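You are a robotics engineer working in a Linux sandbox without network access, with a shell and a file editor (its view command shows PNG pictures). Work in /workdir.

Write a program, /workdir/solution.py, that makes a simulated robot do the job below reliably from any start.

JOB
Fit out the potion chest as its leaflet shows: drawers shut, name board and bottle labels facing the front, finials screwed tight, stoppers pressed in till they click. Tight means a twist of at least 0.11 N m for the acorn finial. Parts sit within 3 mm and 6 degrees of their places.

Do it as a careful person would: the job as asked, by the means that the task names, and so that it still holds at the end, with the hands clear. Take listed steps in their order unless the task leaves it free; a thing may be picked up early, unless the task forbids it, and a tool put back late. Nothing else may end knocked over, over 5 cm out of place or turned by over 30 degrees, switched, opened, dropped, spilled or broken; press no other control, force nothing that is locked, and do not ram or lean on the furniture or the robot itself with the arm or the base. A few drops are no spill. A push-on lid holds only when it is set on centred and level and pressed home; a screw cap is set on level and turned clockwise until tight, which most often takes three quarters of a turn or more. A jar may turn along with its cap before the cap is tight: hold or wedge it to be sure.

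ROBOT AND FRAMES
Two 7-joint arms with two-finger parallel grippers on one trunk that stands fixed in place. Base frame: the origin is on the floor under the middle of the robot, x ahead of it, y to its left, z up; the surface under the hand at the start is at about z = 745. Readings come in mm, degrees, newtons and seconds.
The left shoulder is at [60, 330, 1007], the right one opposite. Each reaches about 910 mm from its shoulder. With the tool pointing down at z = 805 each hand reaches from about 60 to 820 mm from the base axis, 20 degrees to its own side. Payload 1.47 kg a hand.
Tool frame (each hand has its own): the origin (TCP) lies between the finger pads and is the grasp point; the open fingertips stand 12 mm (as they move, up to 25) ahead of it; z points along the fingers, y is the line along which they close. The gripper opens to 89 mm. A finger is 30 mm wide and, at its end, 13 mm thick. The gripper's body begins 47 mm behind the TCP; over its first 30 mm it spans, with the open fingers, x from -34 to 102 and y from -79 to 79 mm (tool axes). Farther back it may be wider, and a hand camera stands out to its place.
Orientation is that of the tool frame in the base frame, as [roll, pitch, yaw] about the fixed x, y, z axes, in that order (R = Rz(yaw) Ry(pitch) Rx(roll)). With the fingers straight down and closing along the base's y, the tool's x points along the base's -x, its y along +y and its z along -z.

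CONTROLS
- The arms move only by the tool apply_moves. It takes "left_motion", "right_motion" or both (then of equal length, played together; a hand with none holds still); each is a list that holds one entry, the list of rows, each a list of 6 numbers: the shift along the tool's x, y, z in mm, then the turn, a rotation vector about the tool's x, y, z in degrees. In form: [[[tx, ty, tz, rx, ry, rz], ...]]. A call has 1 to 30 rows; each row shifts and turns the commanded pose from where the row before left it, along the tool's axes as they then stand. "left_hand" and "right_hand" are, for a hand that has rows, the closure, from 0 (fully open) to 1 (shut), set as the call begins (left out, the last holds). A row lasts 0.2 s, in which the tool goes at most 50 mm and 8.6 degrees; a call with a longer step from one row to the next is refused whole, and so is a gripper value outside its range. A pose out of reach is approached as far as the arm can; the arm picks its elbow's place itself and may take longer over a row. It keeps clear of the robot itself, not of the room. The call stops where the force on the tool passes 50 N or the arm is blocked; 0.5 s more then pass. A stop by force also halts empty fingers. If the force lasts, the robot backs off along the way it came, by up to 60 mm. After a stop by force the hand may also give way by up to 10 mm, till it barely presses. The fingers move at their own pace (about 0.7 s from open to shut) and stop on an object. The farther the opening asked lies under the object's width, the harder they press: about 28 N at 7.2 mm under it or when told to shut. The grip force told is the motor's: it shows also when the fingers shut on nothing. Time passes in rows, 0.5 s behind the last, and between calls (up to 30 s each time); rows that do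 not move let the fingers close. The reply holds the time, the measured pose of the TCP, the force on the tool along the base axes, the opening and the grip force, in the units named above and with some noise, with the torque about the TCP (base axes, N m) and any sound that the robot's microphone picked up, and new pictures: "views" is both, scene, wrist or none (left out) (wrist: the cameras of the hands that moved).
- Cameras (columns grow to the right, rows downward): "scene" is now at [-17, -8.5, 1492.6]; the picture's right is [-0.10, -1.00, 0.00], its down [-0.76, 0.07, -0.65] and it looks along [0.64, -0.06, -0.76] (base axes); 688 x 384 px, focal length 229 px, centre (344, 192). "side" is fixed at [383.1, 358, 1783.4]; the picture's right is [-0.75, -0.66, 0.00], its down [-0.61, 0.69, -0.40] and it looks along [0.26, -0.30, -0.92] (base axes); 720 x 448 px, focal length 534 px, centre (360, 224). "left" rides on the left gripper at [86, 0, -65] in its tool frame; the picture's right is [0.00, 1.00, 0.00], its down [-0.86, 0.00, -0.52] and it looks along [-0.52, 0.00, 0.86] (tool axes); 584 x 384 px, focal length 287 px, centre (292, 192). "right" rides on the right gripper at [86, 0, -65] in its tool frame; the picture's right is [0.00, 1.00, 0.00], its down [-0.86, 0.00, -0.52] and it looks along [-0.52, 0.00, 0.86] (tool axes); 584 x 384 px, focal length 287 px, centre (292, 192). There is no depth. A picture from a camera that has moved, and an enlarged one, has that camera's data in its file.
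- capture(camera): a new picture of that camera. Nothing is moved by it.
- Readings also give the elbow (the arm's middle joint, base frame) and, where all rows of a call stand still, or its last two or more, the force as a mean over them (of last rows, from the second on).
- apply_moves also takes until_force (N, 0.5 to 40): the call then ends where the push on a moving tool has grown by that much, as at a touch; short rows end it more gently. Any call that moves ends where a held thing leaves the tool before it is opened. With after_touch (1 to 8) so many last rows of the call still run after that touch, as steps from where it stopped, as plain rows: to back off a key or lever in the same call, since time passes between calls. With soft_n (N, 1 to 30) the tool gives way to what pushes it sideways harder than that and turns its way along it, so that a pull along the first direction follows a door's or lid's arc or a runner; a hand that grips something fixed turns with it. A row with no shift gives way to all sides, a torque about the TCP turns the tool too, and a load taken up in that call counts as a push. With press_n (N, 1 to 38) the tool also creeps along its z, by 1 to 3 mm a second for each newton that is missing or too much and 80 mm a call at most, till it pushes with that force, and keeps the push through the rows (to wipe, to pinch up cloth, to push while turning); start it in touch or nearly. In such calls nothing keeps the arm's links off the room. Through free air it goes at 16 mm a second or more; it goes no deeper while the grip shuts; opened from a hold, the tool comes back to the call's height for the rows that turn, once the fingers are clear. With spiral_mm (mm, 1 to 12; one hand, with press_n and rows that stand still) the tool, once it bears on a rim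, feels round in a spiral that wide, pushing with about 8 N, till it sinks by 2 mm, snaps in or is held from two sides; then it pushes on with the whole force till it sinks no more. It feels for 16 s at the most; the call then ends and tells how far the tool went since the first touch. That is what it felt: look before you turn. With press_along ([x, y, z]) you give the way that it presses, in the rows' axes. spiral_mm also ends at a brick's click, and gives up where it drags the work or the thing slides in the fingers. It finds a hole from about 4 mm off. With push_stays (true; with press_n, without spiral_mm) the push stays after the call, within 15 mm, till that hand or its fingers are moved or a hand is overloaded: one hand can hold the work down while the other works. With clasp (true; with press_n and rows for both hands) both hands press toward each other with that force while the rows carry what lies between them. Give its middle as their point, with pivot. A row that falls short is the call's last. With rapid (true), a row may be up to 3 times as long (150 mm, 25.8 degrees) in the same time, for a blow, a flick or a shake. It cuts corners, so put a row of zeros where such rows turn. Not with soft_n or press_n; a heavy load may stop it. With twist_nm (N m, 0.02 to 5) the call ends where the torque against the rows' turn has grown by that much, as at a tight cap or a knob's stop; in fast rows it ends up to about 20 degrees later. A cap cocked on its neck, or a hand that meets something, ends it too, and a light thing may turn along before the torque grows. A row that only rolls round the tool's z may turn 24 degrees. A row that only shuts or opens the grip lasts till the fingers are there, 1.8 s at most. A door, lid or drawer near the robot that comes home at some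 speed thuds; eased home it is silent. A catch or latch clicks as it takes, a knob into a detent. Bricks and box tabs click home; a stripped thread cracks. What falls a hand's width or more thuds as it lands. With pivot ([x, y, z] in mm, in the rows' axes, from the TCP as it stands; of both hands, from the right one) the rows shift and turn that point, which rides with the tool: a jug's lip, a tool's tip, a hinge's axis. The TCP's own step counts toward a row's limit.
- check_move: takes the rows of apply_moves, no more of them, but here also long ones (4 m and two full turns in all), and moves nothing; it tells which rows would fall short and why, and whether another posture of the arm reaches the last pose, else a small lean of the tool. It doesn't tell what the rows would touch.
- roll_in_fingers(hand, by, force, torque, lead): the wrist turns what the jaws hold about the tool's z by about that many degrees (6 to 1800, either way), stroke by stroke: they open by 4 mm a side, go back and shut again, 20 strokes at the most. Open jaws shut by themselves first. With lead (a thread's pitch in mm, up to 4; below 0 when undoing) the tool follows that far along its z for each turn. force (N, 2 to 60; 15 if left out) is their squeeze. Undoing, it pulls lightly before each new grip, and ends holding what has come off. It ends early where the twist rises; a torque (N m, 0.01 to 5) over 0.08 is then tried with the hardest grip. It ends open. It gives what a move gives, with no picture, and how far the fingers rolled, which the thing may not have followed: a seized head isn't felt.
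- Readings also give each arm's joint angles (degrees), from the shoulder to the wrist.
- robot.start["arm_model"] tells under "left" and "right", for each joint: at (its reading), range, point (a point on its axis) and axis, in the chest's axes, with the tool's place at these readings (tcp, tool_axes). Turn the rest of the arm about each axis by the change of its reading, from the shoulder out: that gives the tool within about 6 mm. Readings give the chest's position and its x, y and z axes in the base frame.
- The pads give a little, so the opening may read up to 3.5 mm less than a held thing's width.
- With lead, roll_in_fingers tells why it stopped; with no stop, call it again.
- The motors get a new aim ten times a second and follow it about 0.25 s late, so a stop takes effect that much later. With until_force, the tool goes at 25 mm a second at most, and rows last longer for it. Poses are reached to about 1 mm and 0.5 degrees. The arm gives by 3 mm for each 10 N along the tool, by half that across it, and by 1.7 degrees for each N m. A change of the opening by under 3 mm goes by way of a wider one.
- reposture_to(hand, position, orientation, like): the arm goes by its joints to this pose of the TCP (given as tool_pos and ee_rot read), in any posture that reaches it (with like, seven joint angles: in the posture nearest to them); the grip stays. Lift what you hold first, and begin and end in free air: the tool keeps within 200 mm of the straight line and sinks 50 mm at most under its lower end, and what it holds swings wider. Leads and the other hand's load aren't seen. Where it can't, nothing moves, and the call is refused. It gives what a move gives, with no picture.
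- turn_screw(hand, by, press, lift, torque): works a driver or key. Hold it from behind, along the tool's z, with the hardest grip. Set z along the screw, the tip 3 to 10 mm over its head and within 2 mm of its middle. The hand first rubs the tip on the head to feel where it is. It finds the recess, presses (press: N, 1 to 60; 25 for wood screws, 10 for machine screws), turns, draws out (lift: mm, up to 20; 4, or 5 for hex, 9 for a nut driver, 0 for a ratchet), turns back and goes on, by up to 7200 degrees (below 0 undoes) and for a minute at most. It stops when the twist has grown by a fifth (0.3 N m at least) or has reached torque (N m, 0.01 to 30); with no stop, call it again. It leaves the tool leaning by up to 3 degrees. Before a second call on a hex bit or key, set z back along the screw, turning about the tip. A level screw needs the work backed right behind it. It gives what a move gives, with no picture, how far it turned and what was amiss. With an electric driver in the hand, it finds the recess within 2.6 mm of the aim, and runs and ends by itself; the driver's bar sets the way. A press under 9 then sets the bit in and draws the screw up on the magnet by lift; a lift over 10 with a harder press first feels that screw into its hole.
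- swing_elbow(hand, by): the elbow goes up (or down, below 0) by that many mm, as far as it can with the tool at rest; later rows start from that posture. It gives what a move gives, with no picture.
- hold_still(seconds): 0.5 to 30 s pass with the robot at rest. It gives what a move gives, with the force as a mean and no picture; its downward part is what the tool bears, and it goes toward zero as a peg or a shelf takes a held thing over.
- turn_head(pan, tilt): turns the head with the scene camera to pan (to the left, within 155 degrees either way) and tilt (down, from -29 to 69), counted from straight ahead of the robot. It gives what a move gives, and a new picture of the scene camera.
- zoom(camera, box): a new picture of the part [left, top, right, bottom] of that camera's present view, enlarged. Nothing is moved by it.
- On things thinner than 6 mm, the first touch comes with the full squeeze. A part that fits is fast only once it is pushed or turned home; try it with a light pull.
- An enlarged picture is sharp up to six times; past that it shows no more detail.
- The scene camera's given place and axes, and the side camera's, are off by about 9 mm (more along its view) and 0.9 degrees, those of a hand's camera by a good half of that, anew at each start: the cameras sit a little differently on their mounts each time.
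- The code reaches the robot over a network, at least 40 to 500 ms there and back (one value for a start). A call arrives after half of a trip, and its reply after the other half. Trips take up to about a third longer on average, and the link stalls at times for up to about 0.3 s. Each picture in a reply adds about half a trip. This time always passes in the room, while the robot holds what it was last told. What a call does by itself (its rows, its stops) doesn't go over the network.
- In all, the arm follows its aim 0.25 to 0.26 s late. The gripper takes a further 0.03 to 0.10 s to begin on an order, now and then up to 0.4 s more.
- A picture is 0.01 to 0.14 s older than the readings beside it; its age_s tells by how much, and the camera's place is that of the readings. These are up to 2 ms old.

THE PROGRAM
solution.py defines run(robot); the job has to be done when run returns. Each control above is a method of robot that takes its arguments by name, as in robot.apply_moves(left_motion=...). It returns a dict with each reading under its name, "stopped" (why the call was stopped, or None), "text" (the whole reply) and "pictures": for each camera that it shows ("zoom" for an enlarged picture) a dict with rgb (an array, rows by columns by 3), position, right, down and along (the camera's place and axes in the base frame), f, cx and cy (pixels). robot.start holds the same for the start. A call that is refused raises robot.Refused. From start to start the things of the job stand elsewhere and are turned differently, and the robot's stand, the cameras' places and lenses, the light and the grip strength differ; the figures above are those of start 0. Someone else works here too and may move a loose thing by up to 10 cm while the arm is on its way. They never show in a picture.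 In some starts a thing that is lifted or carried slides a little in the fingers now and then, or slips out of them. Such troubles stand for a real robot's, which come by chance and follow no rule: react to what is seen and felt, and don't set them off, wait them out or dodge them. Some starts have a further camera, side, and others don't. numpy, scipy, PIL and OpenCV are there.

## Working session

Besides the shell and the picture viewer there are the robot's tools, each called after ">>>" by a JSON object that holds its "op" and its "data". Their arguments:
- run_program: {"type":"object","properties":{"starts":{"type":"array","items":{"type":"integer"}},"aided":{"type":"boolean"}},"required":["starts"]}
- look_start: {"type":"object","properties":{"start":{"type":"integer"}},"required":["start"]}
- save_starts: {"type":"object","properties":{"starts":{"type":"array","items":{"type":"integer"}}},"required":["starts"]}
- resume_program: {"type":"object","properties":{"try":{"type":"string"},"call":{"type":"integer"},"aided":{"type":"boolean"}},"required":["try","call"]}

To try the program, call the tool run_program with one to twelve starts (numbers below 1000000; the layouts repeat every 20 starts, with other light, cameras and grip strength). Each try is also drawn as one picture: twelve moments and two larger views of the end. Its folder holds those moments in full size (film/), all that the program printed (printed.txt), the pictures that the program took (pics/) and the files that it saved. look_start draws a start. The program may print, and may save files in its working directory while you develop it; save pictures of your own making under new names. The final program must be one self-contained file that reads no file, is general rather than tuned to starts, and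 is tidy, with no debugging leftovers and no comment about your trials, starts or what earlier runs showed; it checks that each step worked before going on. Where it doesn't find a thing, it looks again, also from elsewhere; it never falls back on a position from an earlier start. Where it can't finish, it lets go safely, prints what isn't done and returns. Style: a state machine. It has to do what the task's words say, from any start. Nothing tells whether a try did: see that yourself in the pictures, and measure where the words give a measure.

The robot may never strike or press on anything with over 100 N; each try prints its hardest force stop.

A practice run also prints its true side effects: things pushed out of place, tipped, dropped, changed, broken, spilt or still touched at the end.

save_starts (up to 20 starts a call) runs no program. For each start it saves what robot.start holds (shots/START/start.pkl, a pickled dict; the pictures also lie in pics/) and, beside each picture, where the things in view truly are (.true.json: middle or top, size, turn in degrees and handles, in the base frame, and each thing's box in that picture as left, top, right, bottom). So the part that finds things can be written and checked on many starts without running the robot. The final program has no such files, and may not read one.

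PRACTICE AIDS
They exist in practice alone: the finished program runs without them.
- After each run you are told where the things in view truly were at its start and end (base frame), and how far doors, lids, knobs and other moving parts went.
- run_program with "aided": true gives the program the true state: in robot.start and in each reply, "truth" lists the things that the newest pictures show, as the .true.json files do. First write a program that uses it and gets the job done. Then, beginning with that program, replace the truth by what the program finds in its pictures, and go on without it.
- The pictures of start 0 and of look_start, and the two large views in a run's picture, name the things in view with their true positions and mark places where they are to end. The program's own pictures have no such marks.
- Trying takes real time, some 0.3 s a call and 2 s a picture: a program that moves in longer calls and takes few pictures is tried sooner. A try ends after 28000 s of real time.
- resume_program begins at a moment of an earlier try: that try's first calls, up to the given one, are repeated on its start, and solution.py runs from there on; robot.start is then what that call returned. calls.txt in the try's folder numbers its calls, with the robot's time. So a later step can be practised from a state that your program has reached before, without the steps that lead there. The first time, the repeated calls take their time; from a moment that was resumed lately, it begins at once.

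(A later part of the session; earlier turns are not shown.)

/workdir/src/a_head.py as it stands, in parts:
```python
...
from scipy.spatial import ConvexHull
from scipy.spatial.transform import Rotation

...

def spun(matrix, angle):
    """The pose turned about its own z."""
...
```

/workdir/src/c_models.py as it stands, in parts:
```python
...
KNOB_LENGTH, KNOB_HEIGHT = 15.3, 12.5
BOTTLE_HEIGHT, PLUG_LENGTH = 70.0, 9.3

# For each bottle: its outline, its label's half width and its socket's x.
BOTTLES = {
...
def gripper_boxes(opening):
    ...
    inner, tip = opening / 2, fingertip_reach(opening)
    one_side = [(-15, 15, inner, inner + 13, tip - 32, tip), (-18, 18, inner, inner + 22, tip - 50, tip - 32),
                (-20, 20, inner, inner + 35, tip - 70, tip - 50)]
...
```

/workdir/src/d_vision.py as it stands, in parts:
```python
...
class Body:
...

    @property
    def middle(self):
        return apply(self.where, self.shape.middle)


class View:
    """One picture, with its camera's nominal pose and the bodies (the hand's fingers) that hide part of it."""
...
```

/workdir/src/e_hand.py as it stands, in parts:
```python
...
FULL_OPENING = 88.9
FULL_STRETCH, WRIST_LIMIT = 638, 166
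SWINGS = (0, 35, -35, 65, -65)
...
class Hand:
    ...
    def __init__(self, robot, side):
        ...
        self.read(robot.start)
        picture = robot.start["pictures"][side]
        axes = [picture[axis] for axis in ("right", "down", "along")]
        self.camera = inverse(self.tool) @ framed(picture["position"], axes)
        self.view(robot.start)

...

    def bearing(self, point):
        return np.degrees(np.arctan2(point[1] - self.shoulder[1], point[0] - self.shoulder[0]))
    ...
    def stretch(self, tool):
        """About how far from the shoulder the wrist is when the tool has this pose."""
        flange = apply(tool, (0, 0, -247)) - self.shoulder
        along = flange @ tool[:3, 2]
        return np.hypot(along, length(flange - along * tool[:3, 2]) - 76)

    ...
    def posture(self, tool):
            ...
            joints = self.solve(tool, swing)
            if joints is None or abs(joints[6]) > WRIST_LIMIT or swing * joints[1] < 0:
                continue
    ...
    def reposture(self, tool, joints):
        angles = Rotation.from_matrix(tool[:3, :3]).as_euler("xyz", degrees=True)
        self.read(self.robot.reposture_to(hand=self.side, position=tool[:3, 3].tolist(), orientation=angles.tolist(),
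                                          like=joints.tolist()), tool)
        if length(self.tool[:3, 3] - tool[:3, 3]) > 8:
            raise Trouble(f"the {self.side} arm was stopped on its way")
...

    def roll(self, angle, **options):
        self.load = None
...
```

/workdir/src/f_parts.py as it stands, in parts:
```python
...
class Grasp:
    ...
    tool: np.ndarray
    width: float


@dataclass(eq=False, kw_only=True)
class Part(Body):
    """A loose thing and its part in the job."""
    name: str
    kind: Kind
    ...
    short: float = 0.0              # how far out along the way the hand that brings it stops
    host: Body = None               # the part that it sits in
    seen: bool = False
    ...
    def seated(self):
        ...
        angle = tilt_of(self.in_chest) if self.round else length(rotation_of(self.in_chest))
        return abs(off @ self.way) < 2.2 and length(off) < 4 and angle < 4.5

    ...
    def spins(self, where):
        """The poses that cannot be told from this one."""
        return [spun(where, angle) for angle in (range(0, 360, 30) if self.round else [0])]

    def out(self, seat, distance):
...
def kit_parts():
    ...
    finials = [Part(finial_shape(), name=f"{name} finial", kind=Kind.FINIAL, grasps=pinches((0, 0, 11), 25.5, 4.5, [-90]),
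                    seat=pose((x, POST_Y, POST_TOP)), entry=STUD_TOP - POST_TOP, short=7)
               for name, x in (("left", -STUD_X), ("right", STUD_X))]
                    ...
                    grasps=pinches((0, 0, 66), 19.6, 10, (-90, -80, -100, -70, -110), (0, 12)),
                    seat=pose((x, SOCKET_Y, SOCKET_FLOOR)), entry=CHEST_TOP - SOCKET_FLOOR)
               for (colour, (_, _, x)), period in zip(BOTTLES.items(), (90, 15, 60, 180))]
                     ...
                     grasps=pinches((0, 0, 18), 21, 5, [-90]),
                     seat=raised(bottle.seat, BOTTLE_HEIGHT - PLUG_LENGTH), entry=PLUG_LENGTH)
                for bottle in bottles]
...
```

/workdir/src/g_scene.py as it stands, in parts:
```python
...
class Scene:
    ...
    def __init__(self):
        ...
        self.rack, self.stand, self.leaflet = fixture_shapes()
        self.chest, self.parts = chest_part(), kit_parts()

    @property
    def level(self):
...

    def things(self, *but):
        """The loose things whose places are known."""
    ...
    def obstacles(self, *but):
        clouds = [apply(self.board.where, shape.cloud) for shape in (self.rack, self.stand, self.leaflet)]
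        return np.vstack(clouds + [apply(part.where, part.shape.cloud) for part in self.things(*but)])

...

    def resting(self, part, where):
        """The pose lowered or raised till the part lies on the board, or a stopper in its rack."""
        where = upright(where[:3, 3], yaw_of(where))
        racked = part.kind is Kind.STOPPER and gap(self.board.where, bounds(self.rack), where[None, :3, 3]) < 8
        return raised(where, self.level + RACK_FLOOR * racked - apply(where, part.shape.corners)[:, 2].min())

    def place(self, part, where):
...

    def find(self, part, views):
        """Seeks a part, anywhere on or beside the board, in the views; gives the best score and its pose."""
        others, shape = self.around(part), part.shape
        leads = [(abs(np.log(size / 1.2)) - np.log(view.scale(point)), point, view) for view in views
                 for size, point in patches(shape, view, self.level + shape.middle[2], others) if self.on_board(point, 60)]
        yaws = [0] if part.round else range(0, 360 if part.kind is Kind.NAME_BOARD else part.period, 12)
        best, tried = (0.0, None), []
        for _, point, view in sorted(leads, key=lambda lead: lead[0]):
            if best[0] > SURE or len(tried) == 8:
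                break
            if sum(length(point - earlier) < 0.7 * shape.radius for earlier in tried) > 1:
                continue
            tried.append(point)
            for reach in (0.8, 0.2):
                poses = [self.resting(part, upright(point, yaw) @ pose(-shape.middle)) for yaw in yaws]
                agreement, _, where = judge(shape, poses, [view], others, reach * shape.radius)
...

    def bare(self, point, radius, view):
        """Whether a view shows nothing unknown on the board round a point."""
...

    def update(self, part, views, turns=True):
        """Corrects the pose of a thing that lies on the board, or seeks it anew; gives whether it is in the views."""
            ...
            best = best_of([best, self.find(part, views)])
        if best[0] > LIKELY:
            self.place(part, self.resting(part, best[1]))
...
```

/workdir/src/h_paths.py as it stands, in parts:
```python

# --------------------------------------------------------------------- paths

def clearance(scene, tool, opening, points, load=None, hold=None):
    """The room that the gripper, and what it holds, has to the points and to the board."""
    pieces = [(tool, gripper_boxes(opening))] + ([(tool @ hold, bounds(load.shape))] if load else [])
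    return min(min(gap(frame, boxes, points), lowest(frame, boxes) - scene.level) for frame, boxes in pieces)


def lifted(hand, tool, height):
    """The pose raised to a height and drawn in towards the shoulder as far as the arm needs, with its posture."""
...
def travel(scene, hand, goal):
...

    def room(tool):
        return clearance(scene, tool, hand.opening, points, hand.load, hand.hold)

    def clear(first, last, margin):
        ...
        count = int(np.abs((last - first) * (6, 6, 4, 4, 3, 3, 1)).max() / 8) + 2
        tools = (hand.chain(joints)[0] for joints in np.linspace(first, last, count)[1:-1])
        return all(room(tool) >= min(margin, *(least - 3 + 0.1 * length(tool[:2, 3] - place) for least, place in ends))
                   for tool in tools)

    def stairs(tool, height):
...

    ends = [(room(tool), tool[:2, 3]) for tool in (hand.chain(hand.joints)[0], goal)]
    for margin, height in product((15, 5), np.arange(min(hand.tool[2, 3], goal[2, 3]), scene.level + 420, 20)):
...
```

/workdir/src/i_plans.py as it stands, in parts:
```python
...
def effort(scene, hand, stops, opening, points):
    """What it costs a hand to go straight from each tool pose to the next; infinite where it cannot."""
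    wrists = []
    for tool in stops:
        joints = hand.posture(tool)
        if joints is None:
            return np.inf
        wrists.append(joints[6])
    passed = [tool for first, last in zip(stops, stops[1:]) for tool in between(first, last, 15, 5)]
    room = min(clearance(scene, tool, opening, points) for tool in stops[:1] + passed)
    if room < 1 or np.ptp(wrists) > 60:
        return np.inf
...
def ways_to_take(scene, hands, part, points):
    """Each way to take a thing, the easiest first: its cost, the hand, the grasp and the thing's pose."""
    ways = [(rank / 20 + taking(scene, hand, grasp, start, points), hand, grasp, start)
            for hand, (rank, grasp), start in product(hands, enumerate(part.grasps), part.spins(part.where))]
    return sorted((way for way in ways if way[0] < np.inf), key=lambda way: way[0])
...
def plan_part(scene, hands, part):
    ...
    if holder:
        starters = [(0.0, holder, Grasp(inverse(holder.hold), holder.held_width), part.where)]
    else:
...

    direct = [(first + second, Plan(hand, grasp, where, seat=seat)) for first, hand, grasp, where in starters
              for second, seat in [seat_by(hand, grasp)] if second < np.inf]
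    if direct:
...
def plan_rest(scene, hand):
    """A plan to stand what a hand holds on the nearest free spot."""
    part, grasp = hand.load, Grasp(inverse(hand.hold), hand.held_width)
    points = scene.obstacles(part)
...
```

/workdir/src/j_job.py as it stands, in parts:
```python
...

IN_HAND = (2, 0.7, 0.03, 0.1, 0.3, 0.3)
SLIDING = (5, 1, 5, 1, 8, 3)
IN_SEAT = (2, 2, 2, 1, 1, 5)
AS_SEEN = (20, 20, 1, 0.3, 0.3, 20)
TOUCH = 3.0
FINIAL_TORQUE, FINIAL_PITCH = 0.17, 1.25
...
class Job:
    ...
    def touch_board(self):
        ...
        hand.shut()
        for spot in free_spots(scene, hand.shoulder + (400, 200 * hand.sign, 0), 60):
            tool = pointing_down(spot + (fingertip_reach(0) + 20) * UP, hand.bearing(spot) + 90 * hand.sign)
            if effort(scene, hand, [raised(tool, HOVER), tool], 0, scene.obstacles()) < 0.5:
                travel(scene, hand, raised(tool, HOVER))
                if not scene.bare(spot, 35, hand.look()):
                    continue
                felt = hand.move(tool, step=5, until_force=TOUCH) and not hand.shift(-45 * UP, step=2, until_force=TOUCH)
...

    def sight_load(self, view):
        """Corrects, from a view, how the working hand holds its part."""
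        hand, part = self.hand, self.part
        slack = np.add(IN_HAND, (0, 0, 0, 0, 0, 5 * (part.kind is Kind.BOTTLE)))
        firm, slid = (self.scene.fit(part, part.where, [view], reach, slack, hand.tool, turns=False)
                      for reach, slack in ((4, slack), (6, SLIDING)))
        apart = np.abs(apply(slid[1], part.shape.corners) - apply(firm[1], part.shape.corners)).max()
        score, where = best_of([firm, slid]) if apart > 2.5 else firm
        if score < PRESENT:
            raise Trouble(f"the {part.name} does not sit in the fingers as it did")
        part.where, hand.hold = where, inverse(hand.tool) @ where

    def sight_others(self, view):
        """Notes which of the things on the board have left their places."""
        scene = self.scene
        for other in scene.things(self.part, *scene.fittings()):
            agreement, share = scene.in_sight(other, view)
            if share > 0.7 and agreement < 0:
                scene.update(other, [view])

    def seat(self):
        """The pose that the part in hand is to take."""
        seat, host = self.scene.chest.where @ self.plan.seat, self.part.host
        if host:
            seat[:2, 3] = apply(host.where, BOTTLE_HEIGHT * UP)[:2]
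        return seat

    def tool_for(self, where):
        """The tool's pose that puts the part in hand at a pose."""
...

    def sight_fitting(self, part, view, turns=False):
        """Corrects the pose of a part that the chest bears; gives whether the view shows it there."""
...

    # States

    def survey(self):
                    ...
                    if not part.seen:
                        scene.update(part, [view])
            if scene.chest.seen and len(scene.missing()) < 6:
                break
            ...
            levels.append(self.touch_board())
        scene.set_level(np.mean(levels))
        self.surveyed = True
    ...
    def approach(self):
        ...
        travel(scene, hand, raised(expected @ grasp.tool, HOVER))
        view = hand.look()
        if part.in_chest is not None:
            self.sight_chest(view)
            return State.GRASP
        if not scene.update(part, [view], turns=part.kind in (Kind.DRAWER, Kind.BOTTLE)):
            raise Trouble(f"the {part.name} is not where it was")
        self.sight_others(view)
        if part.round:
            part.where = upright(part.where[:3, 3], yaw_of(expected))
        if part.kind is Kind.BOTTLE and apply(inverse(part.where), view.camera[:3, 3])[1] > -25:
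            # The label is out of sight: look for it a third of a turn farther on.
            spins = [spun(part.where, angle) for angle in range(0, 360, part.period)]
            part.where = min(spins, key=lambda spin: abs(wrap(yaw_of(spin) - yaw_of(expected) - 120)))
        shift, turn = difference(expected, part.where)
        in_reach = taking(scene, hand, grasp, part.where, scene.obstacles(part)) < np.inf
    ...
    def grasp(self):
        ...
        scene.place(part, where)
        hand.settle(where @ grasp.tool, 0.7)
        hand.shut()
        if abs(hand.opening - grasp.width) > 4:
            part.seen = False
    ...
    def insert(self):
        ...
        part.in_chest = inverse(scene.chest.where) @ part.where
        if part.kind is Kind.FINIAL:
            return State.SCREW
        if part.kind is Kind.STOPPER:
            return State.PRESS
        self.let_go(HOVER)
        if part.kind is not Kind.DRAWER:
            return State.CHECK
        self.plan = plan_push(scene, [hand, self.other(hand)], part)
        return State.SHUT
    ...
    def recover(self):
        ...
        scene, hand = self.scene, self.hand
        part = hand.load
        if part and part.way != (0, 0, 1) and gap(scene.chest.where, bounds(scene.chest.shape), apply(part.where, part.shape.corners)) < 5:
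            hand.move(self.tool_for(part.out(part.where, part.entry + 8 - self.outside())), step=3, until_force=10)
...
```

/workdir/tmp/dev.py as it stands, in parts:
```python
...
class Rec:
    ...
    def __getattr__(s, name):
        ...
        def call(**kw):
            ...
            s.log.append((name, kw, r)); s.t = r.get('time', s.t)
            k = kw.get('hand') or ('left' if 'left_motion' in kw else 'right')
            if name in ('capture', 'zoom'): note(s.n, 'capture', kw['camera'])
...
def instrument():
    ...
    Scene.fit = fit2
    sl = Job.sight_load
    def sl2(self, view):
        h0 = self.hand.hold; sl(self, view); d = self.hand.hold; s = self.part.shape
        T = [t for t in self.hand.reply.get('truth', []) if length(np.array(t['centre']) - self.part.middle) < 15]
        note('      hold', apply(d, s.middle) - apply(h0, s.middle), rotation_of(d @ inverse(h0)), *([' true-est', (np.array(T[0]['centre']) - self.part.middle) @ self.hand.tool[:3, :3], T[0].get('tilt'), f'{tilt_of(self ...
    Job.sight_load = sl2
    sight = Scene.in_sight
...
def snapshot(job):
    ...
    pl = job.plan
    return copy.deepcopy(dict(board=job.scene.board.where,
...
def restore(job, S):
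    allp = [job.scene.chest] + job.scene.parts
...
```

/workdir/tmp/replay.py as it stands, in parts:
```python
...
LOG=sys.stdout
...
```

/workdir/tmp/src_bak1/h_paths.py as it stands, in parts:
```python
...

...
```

```bash
cd /workdir/tmp; cat > t17.py <<'E'
from mock import *
job,st=mock_at('026_start46',392,'SEARCH');h=job.hands[1]
for p,j7 in (((145.9,-209.5,949),-71),((138.1,-171.1,948.6),-90)):
    best=min(((abs(j[6]-j7),j) for y in range(0,360,5) for t in [pointing_down(p,y,15)] for j in [h.posture(t)] if j is not None),key=lambda e:e[0])
    print(best[1],h.chain(best[1])[1][[3,5]].round())
J=[]
for f in glob.glob('/workdir/runs/02[56]*/states.pkl'):
    if '026_start46' in f: continue
    for n,st,S in pickle.load(open(f,'rb')):
        for h,d in zip(job.hands,S['hands']):
            if h.stretch(d['aim'])<290:
                j=h.posture(d['aim'])
                if j is not None: J.append((*j,*d['aim'][:3,3],int(f[-13:-11])))
J=np.array(J);print(J[np.argsort(-J[:,3])][::4][:12].round())
E
python t17.py
```

```text
[ 78.86 -73.98   0.   167.67 -14.2   91.21 -70.84] [[   8. -592. 1138.]
 [  75. -252. 1194.]]
[ 84.17 -71.11   0.   168.04 -15.12  83.08 -89.01] [[  34. -589. 1152.]
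 [  69. -241. 1187.]]
[[  18.  -28.    0.  176.   -0.   32.  -16.  282. -260.  795.   54.]
 [  29.  -23.    0.  172.   -0.   31.    4.  279. -208.  795.   51.]
 [   3.  -48.    0.  171.   -0.   57.  -25.  281. -320.  872.   54.]
 [  17.  -45.    0.  170.   -0.   55.  -17.  282. -261.  873.   54.]
 [  45.  -62.    0.  169.  -10.   61. -139.  253.  181.  941.   46.]
 [  29.  -39.    0.  167.   -0.   52.    3.  279. -210.  872.   51.]
 [  15.  -15.    0.  166.   -0.   29.   16.  335. -257.  795.   43.]
 [  41.  -14.    0.  165.   -0.   29.  -11.  281. -141.  795.   54.]
 [   6.  -24.    0.  164.   -3.   26.    8.  405.  295.  868.   58.]
 [   3.  -32.    0.  162.   -0.   49.    4.  337. -318.  872.   43.]
 [ -10.  -30.    0.  161.   -0.   49.   -7.  339. -378.  872.   43.]
 [   5.   -7.    0.  160.   24.   14.  -47.  426. -306.  808.   47.]]
```

```bash
cd /workdir/tmp; python - <<'E'
from ed import sub
# geometry
sub('a_head.py','''def spun(matrix, angle):''','''def lying(place, yaw=0.0):
    """The pose of a thing that has fallen on its back."""
    return upright(place, yaw) @ pose(turn=(-90, 0, 0))


def spun(matrix, angle):''')
# hand
sub('e_hand.py','FULL_STRETCH, WRIST_LIMIT = 638, 166','FULL_STRETCH, WRIST_LIMIT, LEAN_BACK_LIMIT = 638, 166, -60\nWRIST_BACK, WRIST_OFFSET, ARM_RADIUS = 247, 76, 60')
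sub('e_hand.py','''        flange = apply(tool, (0, 0, -247)) - self.shoulder''','''        flange = apply(tool, (0, 0, -WRIST_BACK)) - self.shoulder''')
sub('e_hand.py','''tool[:3, 2]) - 76)''','''tool[:3, 2]) - WRIST_OFFSET)''')
sub('e_hand.py','''            if joints is None or abs(joints[6]) > WRIST_LIMIT or swing * joints[1] < 0:''','''            if joints is None or abs(joints[6]) > WRIST_LIMIT or joints[1] < LEAN_BACK_LIMIT or swing * joints[1] < 0:''')
sub('e_hand.py','''    def bearing(self, point):''','''    def forearm(self, joints):
        """Points along the middle of the wrist and of the forearm."""
        tool, points, _ = self.chain(joints)
        return np.vstack([np.linspace(apply(tool, (0, 0, -WRIST_BACK)), points[5], 3), np.linspace(points[5], points[3], 9)])

    def bearing(self, point):''')
sub('e_hand.py','''        picture = robot.start["pictures"][side]
        axes = [picture[axis] for axis in ("right", "down", "along")]
        self.camera = inverse(self.tool) @ framed(picture["position"], axes)
''','''        self.camera = inverse(self.tool) @ camera_of(robot.start["pictures"][side])
''')
sub('e_hand.py','''        angles = Rotation.from_matrix(tool[:3, :3]).as_euler("xyz", degrees=True)
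        self.read(self.robot.reposture_to(hand=self.side, position=tool[:3, 3].tolist(), orientation=angles.tolist(),
                                          like=joints.tolist()), tool)
''','''        """Takes the arm to a pose by its joints; where the robot declines that, along the same way in guarded steps."""
        angles = Rotation.from_matrix(tool[:3, :3]).as_euler("xyz", degrees=True)
        try:
            self.read(self.robot.reposture_to(hand=self.side, position=tool[:3, 3].tolist(), orientation=angles.tolist(),
                                              like=joints.tolist()), tool)
        except self.robot.Refused:
            stops = [self.aim] + [self.chain(step)[0] for step in np.linspace(self.joints, joints, 12)[1:-1]] + [tool]
            self.follow([step for leg in zip(stops, stops[1:]) for step in between(*leg, 15, 5)], until_force=10)
''')
open('/workdir/src/e_hand.py','a').write('''

def head_view(robot, point, half_width):
    """An enlarged view, by the head's camera, of what lies round a point."""
    x, y, z = point - robot.start["pictures"]["scene"]["position"]
    pan, tilt = np.degrees([np.arctan2(y, x), np.arctan2(-z, np.hypot(x, y))]).tolist()
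    picture = robot.turn_head(pan=pan, tilt=tilt)["pictures"]["scene"]
    whole = View(picture, camera_of(picture), Eye(), [])
    middle, half = whole.project(point), half_width * whole.scale(point) * whole.size / whole.size[0]
    picture = robot.zoom(camera="scene", box=np.r_[middle - half, middle + half].round().tolist())["pictures"]["zoom"]
    return View(picture, camera_of(picture), Eye(), [])
''')
sub('d_vision.py','''class View:''','''def camera_of(picture):
    return framed(picture["position"], [picture[axis] for axis in ("right", "down", "along")])


class View:''')
# paths
sub('h_paths.py','''def lifted(''','''def arm_room(scene, hand, joints, points):
    """The room that the wrist and the forearm have to the points, and to what else may lie on the table."""
    middles = hand.forearm(joints)
    near = points[points[:, 2] > middles[:, 2].min() - ARM_RADIUS - 40]
    return cdist(middles, near).min(initial=middles[:, 2].min() - scene.level - CLUTTER_HEIGHT) - ARM_RADIUS


def lifted(''')
sub('h_paths.py','''def clearance(''','''CLUTTER_HEIGHT = 70


def clearance(''')
sub('h_paths.py','# --------------------------------------------------------------------- paths\n\n','# --------------------------------------------------------------------- paths\n\n')
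sub('a_head.py','from scipy.spatial.transform','from scipy.spatial.distance import cdist\nfrom scipy.spatial.transform')
sub('h_paths.py','''    def room(tool):
        return clearance(scene, tool, hand.opening, points, hand.load, hand.hold)
''','''    def room(joints):
        """The room that the arm has in a posture, and the tool's place seen from above."""
        tool = hand.chain(joints)[0]
        return min(clearance(scene, tool, hand.opening, points, hand.load, hand.hold),
                   arm_room(scene, hand, joints, points)), tool[:2, 3]
''')
sub('h_paths.py','''        tools = (hand.chain(joints)[0] for joints in np.linspace(first, last, count)[1:-1])
        return all(room(tool) >= min(margin, *(least - 3 + 0.1 * length(tool[:2, 3] - place) for least, place in ends))
                   for tool in tools)
''','''        return all(there >= min(margin, *(least - 3 + 0.1 * length(place - end) for least, end in ends))
                   for there, place in map(room, np.linspace(first, last, count)[1:-1]))
''')
sub('h_paths.py','''    ends = [(room(tool), tool[:2, 3]) for tool in (hand.chain(hand.joints)[0], goal)]''','''    ends = [room(hand.joints), room(final)]''')
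sub('i_plans.py','''    wrists = []
    for tool in stops:
        joints = hand.posture(tool)
        if joints is None:
            return np.inf
        wrists.append(joints[6])
    passed = [tool for first, last in zip(stops, stops[1:]) for tool in between(first, last, 15, 5)]
    room = min(clearance(scene, tool, opening, points) for tool in stops[:1] + passed)
''','''    wrists, rooms = [], []
    for tool in stops:
        joints = hand.posture(tool)
        if joints is None:
            return np.inf
        wrists.append(joints[6])
        rooms.append(arm_room(scene, hand, joints, points))
    passed = [tool for first, last in zip(stops, stops[1:]) for tool in between(first, last, 15, 5)]
    room = min(rooms + [clearance(scene, tool, opening, points) for tool in stops[:1] + passed])
''')
# scene
sub('g_scene.py','''        clouds = [apply(self.board.where, shape.cloud) for shape in (self.rack, self.stand, self.leaflet)]
''','''        """Points on all that is in the way; a chest that has left its place may be anywhere near it."""
        clouds = [apply(self.board.where, shape.cloud) for shape in (self.rack, self.stand, self.leaflet)]
        if not self.chest.seen and self.chest.where is not None:
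            clouds.append(apply(self.chest.where, list(product(range(-210, 211, 15), range(-150, 151, 15), [STUD_TOP + 25]))))
''')
sub('g_scene.py','''        """The pose lowered or raised till the part lies on the board, or a stopper in its rack."""
        where = upright(where[:3, 3], yaw_of(where))
        racked = part.kind is Kind.STOPPER and gap(self.board.where, bounds(self.rack), where[None, :3, 3]) < 8
        return raised(where, self.level + RACK_FLOOR * racked - apply(where, part.shape.corners)[:, 2].min())
''','''        """The nearest pose in which the part stands or lies on the board or the table, or a stopper in its rack."""
        ground = self.level - BOARD_THICKNESS * (not self.on_board(apply(where, part.shape.middle), 10))
        if tilt_of(where) > 45:
            back = lying(where[:3, 3], np.degrees(np.arctan2(-where[0, 2], where[1, 2])))
            where = spun(back, part.period * round(yaw_of(inverse(back) @ where) / part.period))
        else:
            where = upright(where[:3, 3], yaw_of(where))
            if part.kind is Kind.STOPPER and gap(self.board.where, bounds(self.rack), where[None, :3, 3]) < 8:
                ground += RACK_FLOOR
        return raised(where, ground - apply(where, part.shape.corners)[:, 2].min())
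''')
sub('g_scene.py','''    def find(self, part, views):
        """Seeks a part, anywhere on or beside the board, in the views; gives the best score and its pose."""
        others, shape = self.around(part), part.shape
        leads = [(abs(np.log(size / 1.2)) - np.log(view.scale(point)), point, view) for view in views
                 for size, point in patches(shape, view, self.level + shape.middle[2], others) if self.on_board(point, 60)]
        yaws = [0] if part.round else range(0, 360 if part.kind is Kind.NAME_BOARD else part.period, 12)
        best, tried''','''    def find(self, part, views):
        """Seeks a part in the views, after a mishap also on its side; gives the best score and its pose."""
        yaws = [0] if part.round else range(0, 360 if part.kind is Kind.NAME_BOARD else part.period, 12)
        best = self.seek(part, views, upright, yaws)
        if best[0] < SURE and self.upset and part.waist:
            best = best_of([best, self.seek(part, views, lying, range(0, 360, 15))])
        return best

    def seek(self, part, views, attitude, yaws):
        """Seeks a part in one attitude, anywhere on or beside the board."""
        others, shape = self.around(part), part.shape
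        height = apply(self.resting(part, attitude(self.board.middle)), shape.middle)[2]
        leads = [(abs(np.log(size / 1.2)) - np.log(view.scale(point)), point, view) for view in views
                 for size, point in patches(shape, view, height, others) if self.on_board(point, 160 if self.upset else 60)]
        best, tried''')
sub('g_scene.py','''self.resting(part, upright(point, yaw) @ pose(-shape.middle))''','''self.resting(part, attitude(point, yaw) @ pose(-shape.middle))''')
sub('g_scene.py','''        self.chest, self.parts = chest_part(), kit_parts()
''','''        self.chest, self.parts = chest_part(), kit_parts()
        self.upset = False      # whether something has gone wrong, so that things may have fallen over
''')
s=open('/workdir/src/g_scene.py').read();a=s.index('    def bare(');b=s.index('    def update(')
s=s[:a]+'''    def bare(self, point, view):
        """Whether a view shows no edges of anything unknown on the board round a point."""
        pixels = view.project(point + np.array(list(product(range(-36, 37, 3), range(-36, 37, 3), [0]))))
        in_sight = view.shows(pixels) & np.isinf(view.hidden_behind(view.rays(pixels), self.around(None)))
        columns, rows = np.clip(pixels, 0, view.size - 1).astype(int).T
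        shades = np.where(in_sight[:, None], np.log(view.image[rows, columns] + 5), np.nan).reshape(25, 25, 3)
        return sum((np.abs(np.diff(shades, axis=axis)).max(2) > 0.25).sum() for axis in (0, 1)) < 25

'''+s[b:]
open('/workdir/src/g_scene.py','w').write(s)
sub('g_scene.py','def update(self, part, views, turns=True):','def update(self, part, views, turns=True, least=LIKELY):')
sub('g_scene.py','if best[0] > LIKELY:','if best[0] > least:')
# parts
sub('f_parts.py','''    host: Body = None ''','''    waist: float = None             # the height at which it is pinched to stand it up again
    host: Body = None ''')
sub('f_parts.py','''    @property
    def seated(self):''','''    @property
    def fallen(self):
        return tilt_of(self.where) > 45

    @property
    def seated(self):''')
sub('f_parts.py','abs(off @ self.way) < 2.2','abs(off @ self.way) < 2.7')
sub('f_parts.py','''        return [spun(where, angle) for angle in (range(0, 360, 30) if self.round else [0])]
''','''        return [spun(where, angle) for angle in (range(0, 360, 30) if self.round and tilt_of(where) < 45 else [0])]

    def rightings(self):
        """Grasps of the part on its side, from above, by which a hand that leans far over can stand it up."""
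        down = unit(-self.where[2, :3] * (1, 1, 0))
        depth, width = (self.shape.corners @ down).max(), np.ptp(self.shape.corners @ np.cross(down, UP))
        yaw, grasps = np.degrees(np.arctan2(down[1], down[0])), []
        for lean in (70, 80, 90) if self.round else (60, 50, 70):
            bite = (depth - 1.5 - FINGER_HALF * np.cos(np.radians(lean))) / np.sin(np.radians(lean))
            for turn, side in ((0, -1), (180, 1)):
                grasps += pinches(self.waist * UP, width, min(bite, 10), [yaw + turn], [side * lean])
        return grasps
''')
sub('f_parts.py','entry=STUD_TOP - POST_TOP, short=7)','entry=STUD_TOP - POST_TOP, short=7, waist=14)')
sub('f_parts.py','entry=CHEST_TOP - SOCKET_FLOOR)','entry=CHEST_TOP - SOCKET_FLOOR, waist=38)')
sub('f_parts.py','entry=PLUG_LENGTH)','entry=PLUG_LENGTH, waist=18)')
sub('f_parts.py','''    width: float

''','''    width: float

    @property
    def sideways(self):
        return tilt_of(self.tool) < 140

''')
sub('c_models.py','one_side = [(-15, 15, inner','one_side = [(-FINGER_HALF, FINGER_HALF, inner')
sub('c_models.py','BOTTLE_HEIGHT, PLUG_LENGTH = 70.0, 9.3\n','BOTTLE_HEIGHT, PLUG_LENGTH = 70.0, 9.3\nFINGER_HALF = 15.0\n')
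# plans
sub('i_plans.py','''    ways = [(rank / 20 + taking(scene, hand, grasp, start, points), hand, grasp, start)
            for hand, (rank, grasp), start in product(hands, enumerate(part.grasps), part.spins(part.where))]''','''    grasps = part.rightings() if part.fallen else part.grasps
    ways = [(rank / 20 + taking(scene, hand, grasp, start, points), hand, grasp, start)
            for hand, (rank, grasp), start in product(hands, enumerate(grasps), part.spins(part.where))]''')
sub('i_plans.py','''    direct = [(first + second, Plan(hand, grasp, where, seat=seat)) for first, hand, grasp, where in starters
              for second''','''    direct = [(first + second, Plan(hand, grasp, where, seat=seat)) for first, hand, grasp, where in starters
              if part.round or not grasp.sideways for second''')
E
grep -n "def seek" -A22 ../src/g_scene.py
```

```text
131:    def seek(self, part, views, attitude, yaws):
132-        """Seeks a part in one attitude, anywhere on or beside the board."""
133-        others, shape = self.around(part), part.shape
134-        height = apply(self.resting(part, attitude(self.board.middle)), shape.middle)[2]
135-        leads = [(abs(np.log(size / 1.2)) - np.log(view.scale(point)), point, view) for view in views
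136-                 for size, point in patches(shape, view, height, others) if self.on_board(point, 160 if self.upset else 60)]
137-        best, tried = (0.0, None), []
138-        for _, point, view in sorted(leads, key=lambda lead: lead[0]):
139-            if best[0] > SURE or len(tried) == 8:
140-                break
141-            if sum(length(point - earlier) < 0.7 * shape.radius for earlier in tried) > 1:
142-                continue
143-            tried.append(point)
144-            for reach in (0.8, 0.2):
145-                poses = [self.resting(part, attitude(point, yaw) @ pose(-shape.middle)) for yaw in yaws]
146-                agreement, _, where = judge(shape, poses, [view], others, reach * shape.radius)
147-                point = apply(where, shape.middle)
148-            if agreement > 0.15 and all(length(point - other.middle) > 15 for other in self.things(part)):
149-                best = best_of([best, self.fit(part, where, views, 2 + shape.radius / 8)])
150-        return best
151-
152-    def in_sight(self, part, view):
153-        """How well a part's colours agree with a view where it is believed to be, and the share of it in sight."""
```

```bash
cd /workdir/tmp; python - <<'E'
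from ed import sub
sub('g_scene.py','''    def resting(self, part, where):''','''    def in_bounds(self, point):
        """Whether a part may be at a point: on the board, or on the table beside it but not under the leaflet."""
        u, v, _ = apply(inverse(self.board.where), point)
        return (self.on_board(point, 160 if self.upset else 60) and v > -BOARD_HALF[1] - 50
                and not (u < self.leaflet.high[0] and v > self.leaflet.low[1]))

    def ground(self, point):
        return self.level - BOARD_THICKNESS * (not self.on_board(point, 10))

    def resting(self, part, where):''')
sub('g_scene.py','ground = self.level - BOARD_THICKNESS * (not self.on_board(apply(where, part.shape.middle), 10))','ground = self.ground(apply(where, part.shape.middle))')
sub('g_scene.py','if self.on_board(point, 160 if self.upset else 60)]','if self.in_bounds(point)]')
sub('g_scene.py','''for shape in (self.rack, self.stand, self.leaflet)]
''','''for shape in (self.rack, self.stand, self.leaflet)]
        clouds.append(apply(self.board.where, self.board.shape.edges[:, 0]))
''')
sub('h_paths.py','lowest(frame, boxes) - scene.level)','lowest(frame, boxes) - scene.ground(frame[:3, 3]))')
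sub('g_scene.py','''    def find(self, part, views):''','''    def fit_either(self, part, view, firm, loose, axes, turns=False):
        """Fits a part from two starts, each a pose and a slack; the loose one counts only where it is clearly better."""
        firm, loose = (self.fit(part, where, [view], reach, slack, axes, turns)
                       for (where, slack), reach in ((firm, 4), (loose, 7)))
        apart = np.abs(apply(loose[1], part.shape.corners) - apply(firm[1], part.shape.corners)).max()
        return loose if apart > 2.5 and loose[0] > firm[0] + 0.1 else firm

    def find(self, part, views):''')

f='j_job.py'
sub(f,'''IN_HAND = (2, 0.7, 0.03, 0.1, 0.3, 0.3)
SLIDING = (5, 1, 5, 1, 8, 3)
IN_SEAT = (2, 2, 2, 1, 1, 5)
AS_SEEN = (20, 20, 1, 0.3, 0.3, 20)
''','''# How far a fit may shift and turn a thing: in the tool's axes, in the chest's and in the base frame.
IN_HAND, SLIDING = (2, 0.7, 0.03, 0.1, 0.3, 0.3), (5, 0.7, 5, 0.3, 8, 3)
EDGE_ON, FACE_ON = (0.03, 0.7, 0.03, 0.1, 0.03, 0.3), (6, 0.03, 6, 0.03, 8, 0.03)
IN_SEAT, IN_SOCKET, ASKEW = (0.6, 0.6, 0.6, 0.5, 0.5, 5), (2, 2, 0.3, 1, 1, 5), (5, 5, 5, 3, 3, 8)
AS_SEEN, FROM_AFAR = (20, 20, 1, 0.3, 0.3, 20), (15, 15, 15, 1, 1, 1)
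''')
sub(f,'''        for spot in free_spots(scene, hand.shoulder + (400, 200 * hand.sign, 0), 60):
            tool''','''        doubts = 0
        for spot in free_spots(scene, hand.shoulder + (400, 200 * hand.sign, 0), 60)[::3]:
            tool''')
sub(f,'''                if not scene.bare(spot, 35, hand.look()):
                    continue''','''                if doubts < 6 and not scene.bare(spot, hand.look()):
                    doubts += 1
                    continue''')
sub(f,'scene.set_level(np.mean(levels))','scene.set_level(np.mean(levels) if np.ptp(levels) < 1.5 else min(levels))')
s=open('/workdir/src/'+f).read();a=s.index('    def sight_load(');b=s.index('    def sight_others(')
s=s[:a]+'''    def sight_load(self, view):
        """Corrects, from its own camera's view, how the working hand holds its part."""
        hand, part = self.hand, self.part
        if part.kind is Kind.NAME_BOARD:
            hand.regard(self.scene.fit(part, part.where, [view], 3, EDGE_ON, hand.tool, turns=False)[1])
            return
        slack = np.add(IN_HAND, (0, 0, 0, 0, 0, 5 * (part.kind is Kind.BOTTLE and not hand.grasp.sideways)))
        score, where = self.scene.fit_either(part, view, (part.where, slack), (part.where, SLIDING), hand.tool)
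        if score < PRESENT:
            raise Trouble(f"the {part.name} does not sit in the fingers as it did")
        hand.regard(where)

    def sight_name_board(self):
        """Corrects how the name board hangs over the chest from the head, as its hand's camera sees only its edge."""
        scene, hand, part, chest = self.scene, self.hand, self.part, self.scene.chest
        view = head_view(self.robot, apply(chest.where, (0, 0, 130)), 260)
        seen = judge(chest.shape, [chest.where], [view], (), 50)[2]
        for reach in (12, 4):
            view.nominal = chest.where @ inverse(seen) @ view.nominal
            score, seen = scene.fit(chest, chest.where, [view], reach, FROM_AFAR, turns=False)
        view.nominal = chest.where @ inverse(seen) @ view.nominal
        pitches = [hand.tool @ pose(turn=(0, pitch, 0)) @ hand.hold for pitch in range(-20, 21, 4)]
        guess = judge(part.shape, pitches, [view], scene.around(part), 0)[2]
        own_score, where = scene.fit(part, guess, [view], 10, FACE_ON, hand.tool, turns=False)
        if score > PRESENT and own_score > LIKELY:
            hand.regard(where)

'''+s[b:]
a=s.index('    def sight_fitting(');b=s.index('    # States')
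s=s[:a]+'''    def sight_fitting(self, part, view, slack=None, turns=False):
        """Corrects the pose of a part that the chest bears; gives whether the view shows it there."""
        chest = self.scene.chest.where
        slack = slack or np.add(IN_SEAT, np.r_[2 * np.abs(part.way), 0, 0, 0])
        score, where = self.scene.fit_either(part, view, (chest @ part.seat, slack), (part.where, ASKEW), chest, turns)
        if score > PRESENT:
            self.scene.place(part, where)
        return score > PRESENT

'''+s[b:]
open('/workdir/src/'+f,'w').write(s)
sub('e_hand.py','''    def roll(self''','''    def regard(self, where):
        """Notes where the part in hand is seen to be."""
        self.load.where, self.hold = where, inverse(self.tool) @ where

    @property
    def grasp(self):
        return Grasp(inverse(self.hold), self.held_width)

    def roll(self''')
sub('i_plans.py','Grasp(inverse(holder.hold), holder.held_width)','holder.grasp')
sub('i_plans.py','Grasp(inverse(hand.hold), hand.held_width)','hand.grasp')
sub(f,'''                scene.update(part, [view])
            if not scene.missing():''','''                scene.update(part, [view], least=LIKELY if heading else SURE)
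            if not scene.missing():''')
sub(f,'''        if not scene.update(part, [view], turns=part.kind in (Kind.DRAWER, Kind.BOTTLE)):''','''        if not scene.update(part, [view], turns=part.kind in (Kind.DRAWER, Kind.BOTTLE) and not part.fallen):''')
sub(f,'''        if part.round:
            part.where = upright(part.where[:3, 3], yaw_of(expected))
        if part.kind is Kind.BOTTLE and apply(inverse(part.where), view.camera[:3, 3])[1] > -25:
            # The label is out of sight: look for it a third of a turn farther on.
            spins = [spun(part.where, angle) for angle in range(0, 360, part.period)]
            part.where = min(spins, key=lambda spin: abs(wrap(yaw_of(spin) - yaw_of(expected) - 120)))
''','''        if part.fallen:
            part.spin_towards(expected)
        elif part.round:
            part.where = upright(part.where[:3, 3], yaw_of(expected))
        elif part.kind is Kind.BOTTLE and apply(inverse(part.where), view.camera[:3, 3])[1] > -25:
            part.spin_towards(spun(expected, 120))      # its label is out of sight: look for it farther on
''')
sub('f_parts.py','''    def rightings(self):''','''    def spin_towards(self, where):
        """Takes, of the poses with the same outline, the one nearest to this."""
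        spins = (spun(self.where, angle) for angle in range(0, 360, self.period))
        self.where = min(spins, key=lambda spin: length(difference(spin, where)[1]))

    def rightings(self):''')
sub(f,'''        hand.settle(where @ grasp.tool, 0.7)
        hand.shut()
        if abs(hand.opening - grasp.width) > 4:''','''        hand.settle(where @ grasp.tool, 0.7, UP * (not part.fallen))
        hand.shut()
        if abs(hand.opening - grasp.width) > (7 if part.fallen else 4):''')
sub(f,'''            view = hand.look()
            self.sight_load(view)
            if stop == 0 or part.kind is not Kind.DRAWER:
                self.sight_chest(view)
            if part.host and not self.sight_fitting(part.host, view):''','''            view = hand.look()
            if stop == 0 or part.kind is not Kind.DRAWER:
                self.sight_chest(view)
            if part.kind is Kind.NAME_BOARD:
                self.sight_name_board()
            self.sight_load(view)
            if part.host and not self.sight_fitting(part.host, view, IN_SOCKET):''')
sub(f,'''        if part.kind is Kind.FINIAL:
            return State.SCREW
        if part.kind is Kind.STOPPER:
            return State.PRESS
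        self.let_go(HOVER)
        if part.kind is not Kind.DRAWER:
            return State.CHECK
''','''        if part.kind is Kind.FINIAL and not hand.grasp.sideways:
            return State.SCREW
        if part.kind is Kind.STOPPER:
            return State.PRESS
        self.let_go(HOVER)
        if part.kind is not Kind.DRAWER:
            return State.CHOOSE if part.kind is Kind.FINIAL else State.CHECK
''')
sub(f,'''        part = hand.load
        if part and part.way''','''        part, scene.upset = hand.load, self.surveyed
        if part and part.way''')
E
python - <<'E'
s=open('/workdir/tmp/dev.py').read()
s=s.replace("return copy.deepcopy(dict(board=job.scene.board.where,","return copy.deepcopy(dict(board=job.scene.board.where, upset=job.scene.upset,").replace("    job.scene.board.where = S['board']","    job.scene.board.where = S['board']; job.scene.upset = S.get('upset', False)").replace("'short', 'period')","'short', 'period', 'waist')")
s=s.replace("k = kw.get('hand') or","k = kw.get('hand') or")
s=s.replace("""    sl = Job.sight_load
    def sl2(self, view):
        h0 = self.hand.hold; sl(self, view);""","""    def sl2(self, sl, *view):
        h0 = self.hand.hold; sl(self, *view);""").replace("    Job.sight_load = sl2","    Job.sight_load = lambda self, view, f=Job.sight_load: sl2(self, f, view)\n    Job.sight_name_board = lambda self, f=Job.sight_name_board: sl2(self, f)")
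open('/workdir/tmp/dev.py','w').write(s)
s=open('/workdir/tmp/resume.py').read()
s=s.replace("start,log=pickle.load(open(d+'log.pkl','rb'));","start,log=pickle.load(open(d+'log.pkl','rb')) if os.path.exists(d+'log.pkl') else (pickle.load(open(f\"/workdir/shots/{d.split('start')[1][:-1]}/start.pkl\",'rb')),[]);")
s=s.replace("'left_tool_pos' in r][-1]","'left_tool_pos' in r][-1] if log else None")
s=s.replace("    robot.start = start;","    last = last or {{k: v for k, v in robot.start.items() if k != 'pictures'}}; robot.start = start;")
open('/workdir/tmp/resume.py','w').write(s)
E
cd ..; ./build.sh dev; grep -n "== ALIGN.*name" runs/026_start{46,54,51}/trace.txt
```

```text
2075 solution.py
runs/026_start46/trace.txt:337:== ALIGN call 216 name board right cpu 118
runs/026_start46/trace.txt:366:== ALIGN call 230 name board right cpu 120
runs/026_start46/trace.txt:428:== ALIGN call 264 name board right cpu 129
runs/026_start46/trace.txt:458:== ALIGN call 279 name board right cpu 131
runs/026_start54/trace.txt:320:== ALIGN call 200 name board right cpu 135
runs/026_start54/trace.txt:349:== ALIGN call 214 name board right cpu 137
runs/026_start54/trace.txt:414:== ALIGN call 251 name board right cpu 146
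runs/026_start51/trace.txt:301:== ALIGN call 185 name board right cpu 117
runs/026_start51/trace.txt:331:== ALIGN call 200 name board right cpu 120
runs/026_start51/trace.txt:389:== ALIGN call 230 name board right cpu 128
```

```bash
cd /workdir/tmp; python - <<'E'
from ed import sub
sub('g_scene.py','''        self.upset = False      # whether something has gone wrong, so that things may have fallen over
''','')
sub('g_scene.py','''    def things(self, *but):''','''    @property
    def disturbed(self):
        """Whether the work has begun, so that things may have fallen over or rolled away."""
        return any(part.tries for part in self.parts)

    def things(self, *but):''')
sub('g_scene.py','self.upset','self.disturbed',0)
sub('g_scene.py','''            best = best_of([best, self.seek(part, views, lying, range(0, 360, 15))])''','''            fallen = self.seek(part, views, lying, range(0, 360, 15))
            best = fallen if fallen[0] > best[0] + 0.1 else best''')
sub('g_scene.py','in the views, after a mishap also on its side;','in the views, standing or fallen over;')
sub('j_job.py','part, scene.upset = hand.load, self.surveyed','part = hand.load')
s=open('dev.py').read().replace(" upset=job.scene.upset,","").replace("; job.scene.upset = S.get('upset', False)","");open('dev.py','w').write(s)
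E
```

```text
(no output)
```

>>> {"op": "save_starts", "data": {"starts": [46,50,52,54,58]}}

```text
shots/46: start.pkl, pics/000_scene.true.json, pics/000_right.true.json, pics/000_left.true.json, pics/000_side.true.json
shots/50: start.pkl, pics/000_scene.true.json, pics/000_right.true.json, pics/000_left.true.json, pics/000_side.true.json
shots/52: start.pkl, pics/000_scene.true.json, pics/000_right.true.json, pics/000_left.true.json, pics/000_side.true.json
shots/54: start.pkl, pics/000_scene.true.json, pics/000_right.true.json, pics/000_left.true.json, pics/000_side.true.json
shots/58: start.pkl, pics/000_scene.true.json, pics/000_right.true.json, pics/000_left.true.json, pics/000_side.true.json
```

```bash
cd /workdir/tmp; python - <<'E'
s=open('resume.py').read()
s=s.replace("    restore(job, S); job.run(State.{st})","""    restore(job, S); left = [{os.environ.get('UNTIL', 99)}]; check = Job.check
    def check2(self):
        nxt = check(self); left[0] -= 1
        return nxt if left[0] > 0 else State.END
    Job.check = check2
    {os.environ.get('EXTRA', 'pass')}
    job.run(State.{st})""")
open('resume.py','w').write(s)
E
cd ..; UNTIL=1 python tmp/resume.py 026_start46 216 ALIGN
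```

```text
2094 solution.py
resume 026_start46 call 216 ALIGN
```

>>> {"op": "resume_program", "data": {"try": "026_start46", "call": 216, "aided": true}}

```text
start 46: the program ran to its end; ended at 1274 s after 456 calls; force stops 0; side effects: none; picture: runs/029_start46/film.png
truly, at the start (base frame, mm): potion chest middle [580.0, -139.0, 854.0], turned 5.0 degrees; pink chest drawer middle [369.0, 165.0, 773.0], turned -90.0 degrees; cream chest drawer middle [369.0, 70.0, 773.0], turned -90.0 degrees; blue chest drawer middle [369.0, 260.0, 773.0], turned -90.0 degrees; potions name board middle [602.0, 160.0, 783.0], turned -90.0 degrees; purple potion bottle middle [495.0, 175.0, 789.0], turned 68.0 degrees; teal potion bottle middle [527.0, 120.0, 789.0], turned -120.0 degrees; orange potion bottle middle [527.0, 260.0, 789.0], turned -105.0 degrees; red potion bottle middle [462.0, 110.0, 789.0], turned -70.0 degrees; acorn finial middle [497.0, 40.0, 770.0], turned 90.0 degrees; acorn finial middle [560.0, 35.0, 770.0], turned -4.0 degrees; cork stopper middle [332.0, -40.0, 770.0], turned 90.0 degrees; cork stopper middle [332.0, -100.0, 770.0], turned 90.0 degrees; cork stopper middle [332.0, -160.0, 770.0], turned 90.0 degrees; cork stopper middle [332.0, -220.0, 770.0], turned 90.0 degrees; folded green t-shirt middle [457.0, 455.0, 776.0], turned -89.0 degrees
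truly, at the end (base frame, mm): potion chest middle [578.0, -151.0, 854.0], turned -89.0 degrees; pink chest drawer middle [450.0, -222.0, 773.0], turned -28.0 degrees; cream chest drawer middle [512.0, -286.0, 773.0], turned 33.0 degrees; blue chest drawer middle [570.0, -218.0, 789.0], turned -89.0 degrees; potions name board middle [616.0, -152.0, 899.0], turned -89.0 degrees; purple potion bottle middle [495.0, 175.0, 789.0], turned 68.0 degrees; teal potion bottle middle [527.0, 120.0, 789.0], turned -120.0 degrees; orange potion bottle middle [527.0, 260.0, 789.0], turned -105.0 degrees; red potion bottle middle [462.0, 110.0, 789.0], turned -70.0 degrees; acorn finial middle [497.0, 40.0, 770.0], turned 90.0 degrees; acorn finial middle [560.0, 35.0, 770.0], turned -4.0 degrees; cork stopper middle [332.0, -40.0, 770.0], turned 90.0 degrees; cork stopper middle [332.0, -100.0, 770.0], turned 90.0 degrees; cork stopper middle [332.0, -160.0, 770.0], turned 90.0 degrees; cork stopper middle [332.0, -220.0, 770.0], turned 90.0 degrees; folded green t-shirt middle [457.0, 455.0, 776.0], turned -89.0 degrees
check: the name board is not in the chest
approach: the name board is not where it was
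approach: the name board is not where it was
approach: the name board is not where it was
approach: the name board is not where it was
approach: the name board is not where it was
approach: the name board is not where it was
approach: the name board is not where it was
there is no way to fit the name board
not done: name board, left finial, right finial, purple bottle, teal bottle, orange bottle, red bottle, purple bottle's stopper, teal bottle's stopper, orange bottle's stopper, red bottle's stopper
real 598 cpu 99 sim 1274 calls 672
```

```bash
cd /workdir; tmp/tr.sh 029 216 245 | cut -c1-150 | head -50; ls runs | tail -3
```

```text
== ALIGN call 216 name board right cpu 1
217 512s repos r [590.8 100. 953.7] F [ 0.3 0.4 -0.5] w 4.8 J7 -50.4 
218 513s repos r [ 567.4 81.9 1024. ] F [-0.3 -0.1 -1. ] w 4.8 J7 -50.3 
219 515s repos r [ 626.9 -197. 1020.6] F [ 0.8 0.3 -1.7] w 4.8 J7 -81.2 
220 capture right [('potions name', [623.0, -147.0, 994.0], -86.0, 4)] 
 fit chest 1.41 [-2.07 -0.37 0.72] [-0. -0.09 -0.52] @ [ 584.55 -148.54 855.23] -86.0
 fit chest 1.40 [-2.13 -0.34 0.8 ] [-0. -0.11 -0.53] @ [ 584.58 -148.48 855.32] -86.0
221 521s turn_ r [ 627. -197.1 1021.3] F [-0.3 -0.7 0.7] w 4.8 J7 -81.2 
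222 capture scene
 fit chest 1.49 [ 3.88 1.22 -0.15] [ 0.03 0.48 -0.21] @ [ 586.05 -152.33 855.08] -86.2
 fit chest 1.48 [ 0.01 0.01 -0.01] [-0. -0. -0.] @ [ 584.57 -148.55 855.22] -86.0
 fit name board 1.58 [-2.82 -0. 0.81] [0.01 0.07 0. ] @ [ 622.88 -146.14 995.09] -85.7
 hold [1.11 0. 2.82] [-0.01 -3.93 -0. ] true-est [-0.87 0.05 1.09] 4 4
 fit name board 1.31 [ 0. -0.07 0. ] [-0.11 -0. 0.02] @ [ 622.81 -146.14 995.09] -85.7
 hold [-0. -0.07 -0. ] [ 0.11 -0. -0.02] true-est [-0.87 0.12 1.09] 4 4
223 523s apply r [ 626.5 -197.7 1021. ] F [ 0. 0.9 -1.5] w 4.8 J7 -83.0 
224 525s apply r [ 626.1 -198.5 999.7] F [-0.4 1.4 -0.4] w 4.8 J7 -83.2 3.0 
225 capture right [('potions name', [623.0, -147.0, 975.0], -86.0, 0)] 
 fit chest 1.37 [-0.19 -0. 0.8 ] [-0.06 -0.12 0.05] @ [ 584.55 -148.52 855.32] -86.0
 fit chest 1.37 [-0.21 -0. 0.83] [-0.05 -0.12 0.05] @ [ 584.54 -148.5 855.34] -86.0
226 527s turn_ r [ 626. -198.6 999.8] F [ 0.7 0.5 -0.5] w 4.8 J7 -83.2 
227 capture scene
 fit chest 1.48 [ 3.94 1.27 -0.33] [ 0.08 0.5 -0.26] @ [ 586.09 -152.34 855.02] -86.2
 fit chest 1.48 [ 0. -0. 0.] [-0. 0. 0.] @ [ 584.54 -148.51 855.34] -86.0
 fit name board 1.42 [0.02 0. 0.12] [ 0.01 -0.02 0. ] @ [ 622.1 -145.94 976.97] -86.1
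 hold [-0.01 0. -0.12] [-0.01 -0.02 -0. ] true-est [-1.24 0.82 1.9 ] 0 0
 fit name board 1.40 [ 0. -0.04 0. ] [-0.09 -0. 0.01] @ [ 622.06 -145.94 976.97] -86.0
 hold [-0. -0.04 -0. ] [ 0.1 -0. -0. ] true-est [-1.24 0.86 1.9 ] 0 0
== INSERT call 227 name board right cpu 9
228 529s apply r [ 626. -198.6 999.8] F [ 0.7 -0.1 -0.8] w 4.8 J7 -83.2 
229 530s apply r [ 626.8 -198. 998.4] F [-1.1 -0.6 -0.8] w 4.8 J7 -83.4 
230 530s apply r [ 626.8 -198.1 998.5] F [-0.2 0.3 0.2] w 4.8 J7 -83.4 
231 532s apply r [ 626.5 -197.9 996.6] F [ 0. -0.1 0.1] w 4.8 J7 -83.2 4.0 ['r5 TOUCH
232 533s apply r [ 626.5 -199. 998.3] F [-0.6 0.2 -0.2] w 4.8 J7 -83.7 
233 533s apply r [ 625.3 -198.7 998.1] F [-0.3 -0.5 -0.8] w 4.8 J7 -83.7 
234 534s apply r [ 626.5 -199.1 999.3] F [-0.1 -0.1 -0.1] w 4.8 J7 -83.7 
235 536s apply r [ 626.2 -199.4 995.9] F [0.5 0.7 0.1] w 4.8 J7 -83.5 4.0 ['r5 TOUCH
236 536s apply r [ 627.2 -199.9 998. ] F [0.4 0.7 0.1] w 4.8 J7 -83.6 
237 537s apply r [ 627.4 -199.5 998.9] F [-0.1 0.3 -0.7] w 4.8 J7 -83.5 
238 538s apply r [ 627.2 -199.1 999.3] F [-0.3 0.4 0.2] w 4.8 J7 -83.4 
239 540s apply r [ 627.1 -199.1 996.4] F [-1. 0.2 1.2] w 4.8 J7 -83.4 4.0 ['r4 TOUCH
240 540s apply r [ 627.1 -198.1 998.4] F [ 0.3 -0.2 -1.4] w 4.8 J7 -83.1 
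241 541s apply r [ 627.2 -198.1 998.4] F [-0.3 0.4 -0.7] w 4.8 J7 -83.6 
242 542s apply r [ 627.5 -197.8 998.6] F [-0.4 0. 0.7] w 4.8 J7 -83.2 
243 544s apply r [ 627.4 -197.9 997.1] F [-1.2 -0.2 0.6] w 4.8 J7 -83.2 4.0 ['r4 TOUCH
244 544s apply r [ 627.6 -197. 997.9] F [-1.1 0.1 -0.9] w 4.8 J7 -83.5 
245 545s apply r [ 627.1 -197.1 998. ] F [-1.1 -0.8 -0.6] w 4.8 J7 -83.4 
026_start58
027_start8
029_start46
```

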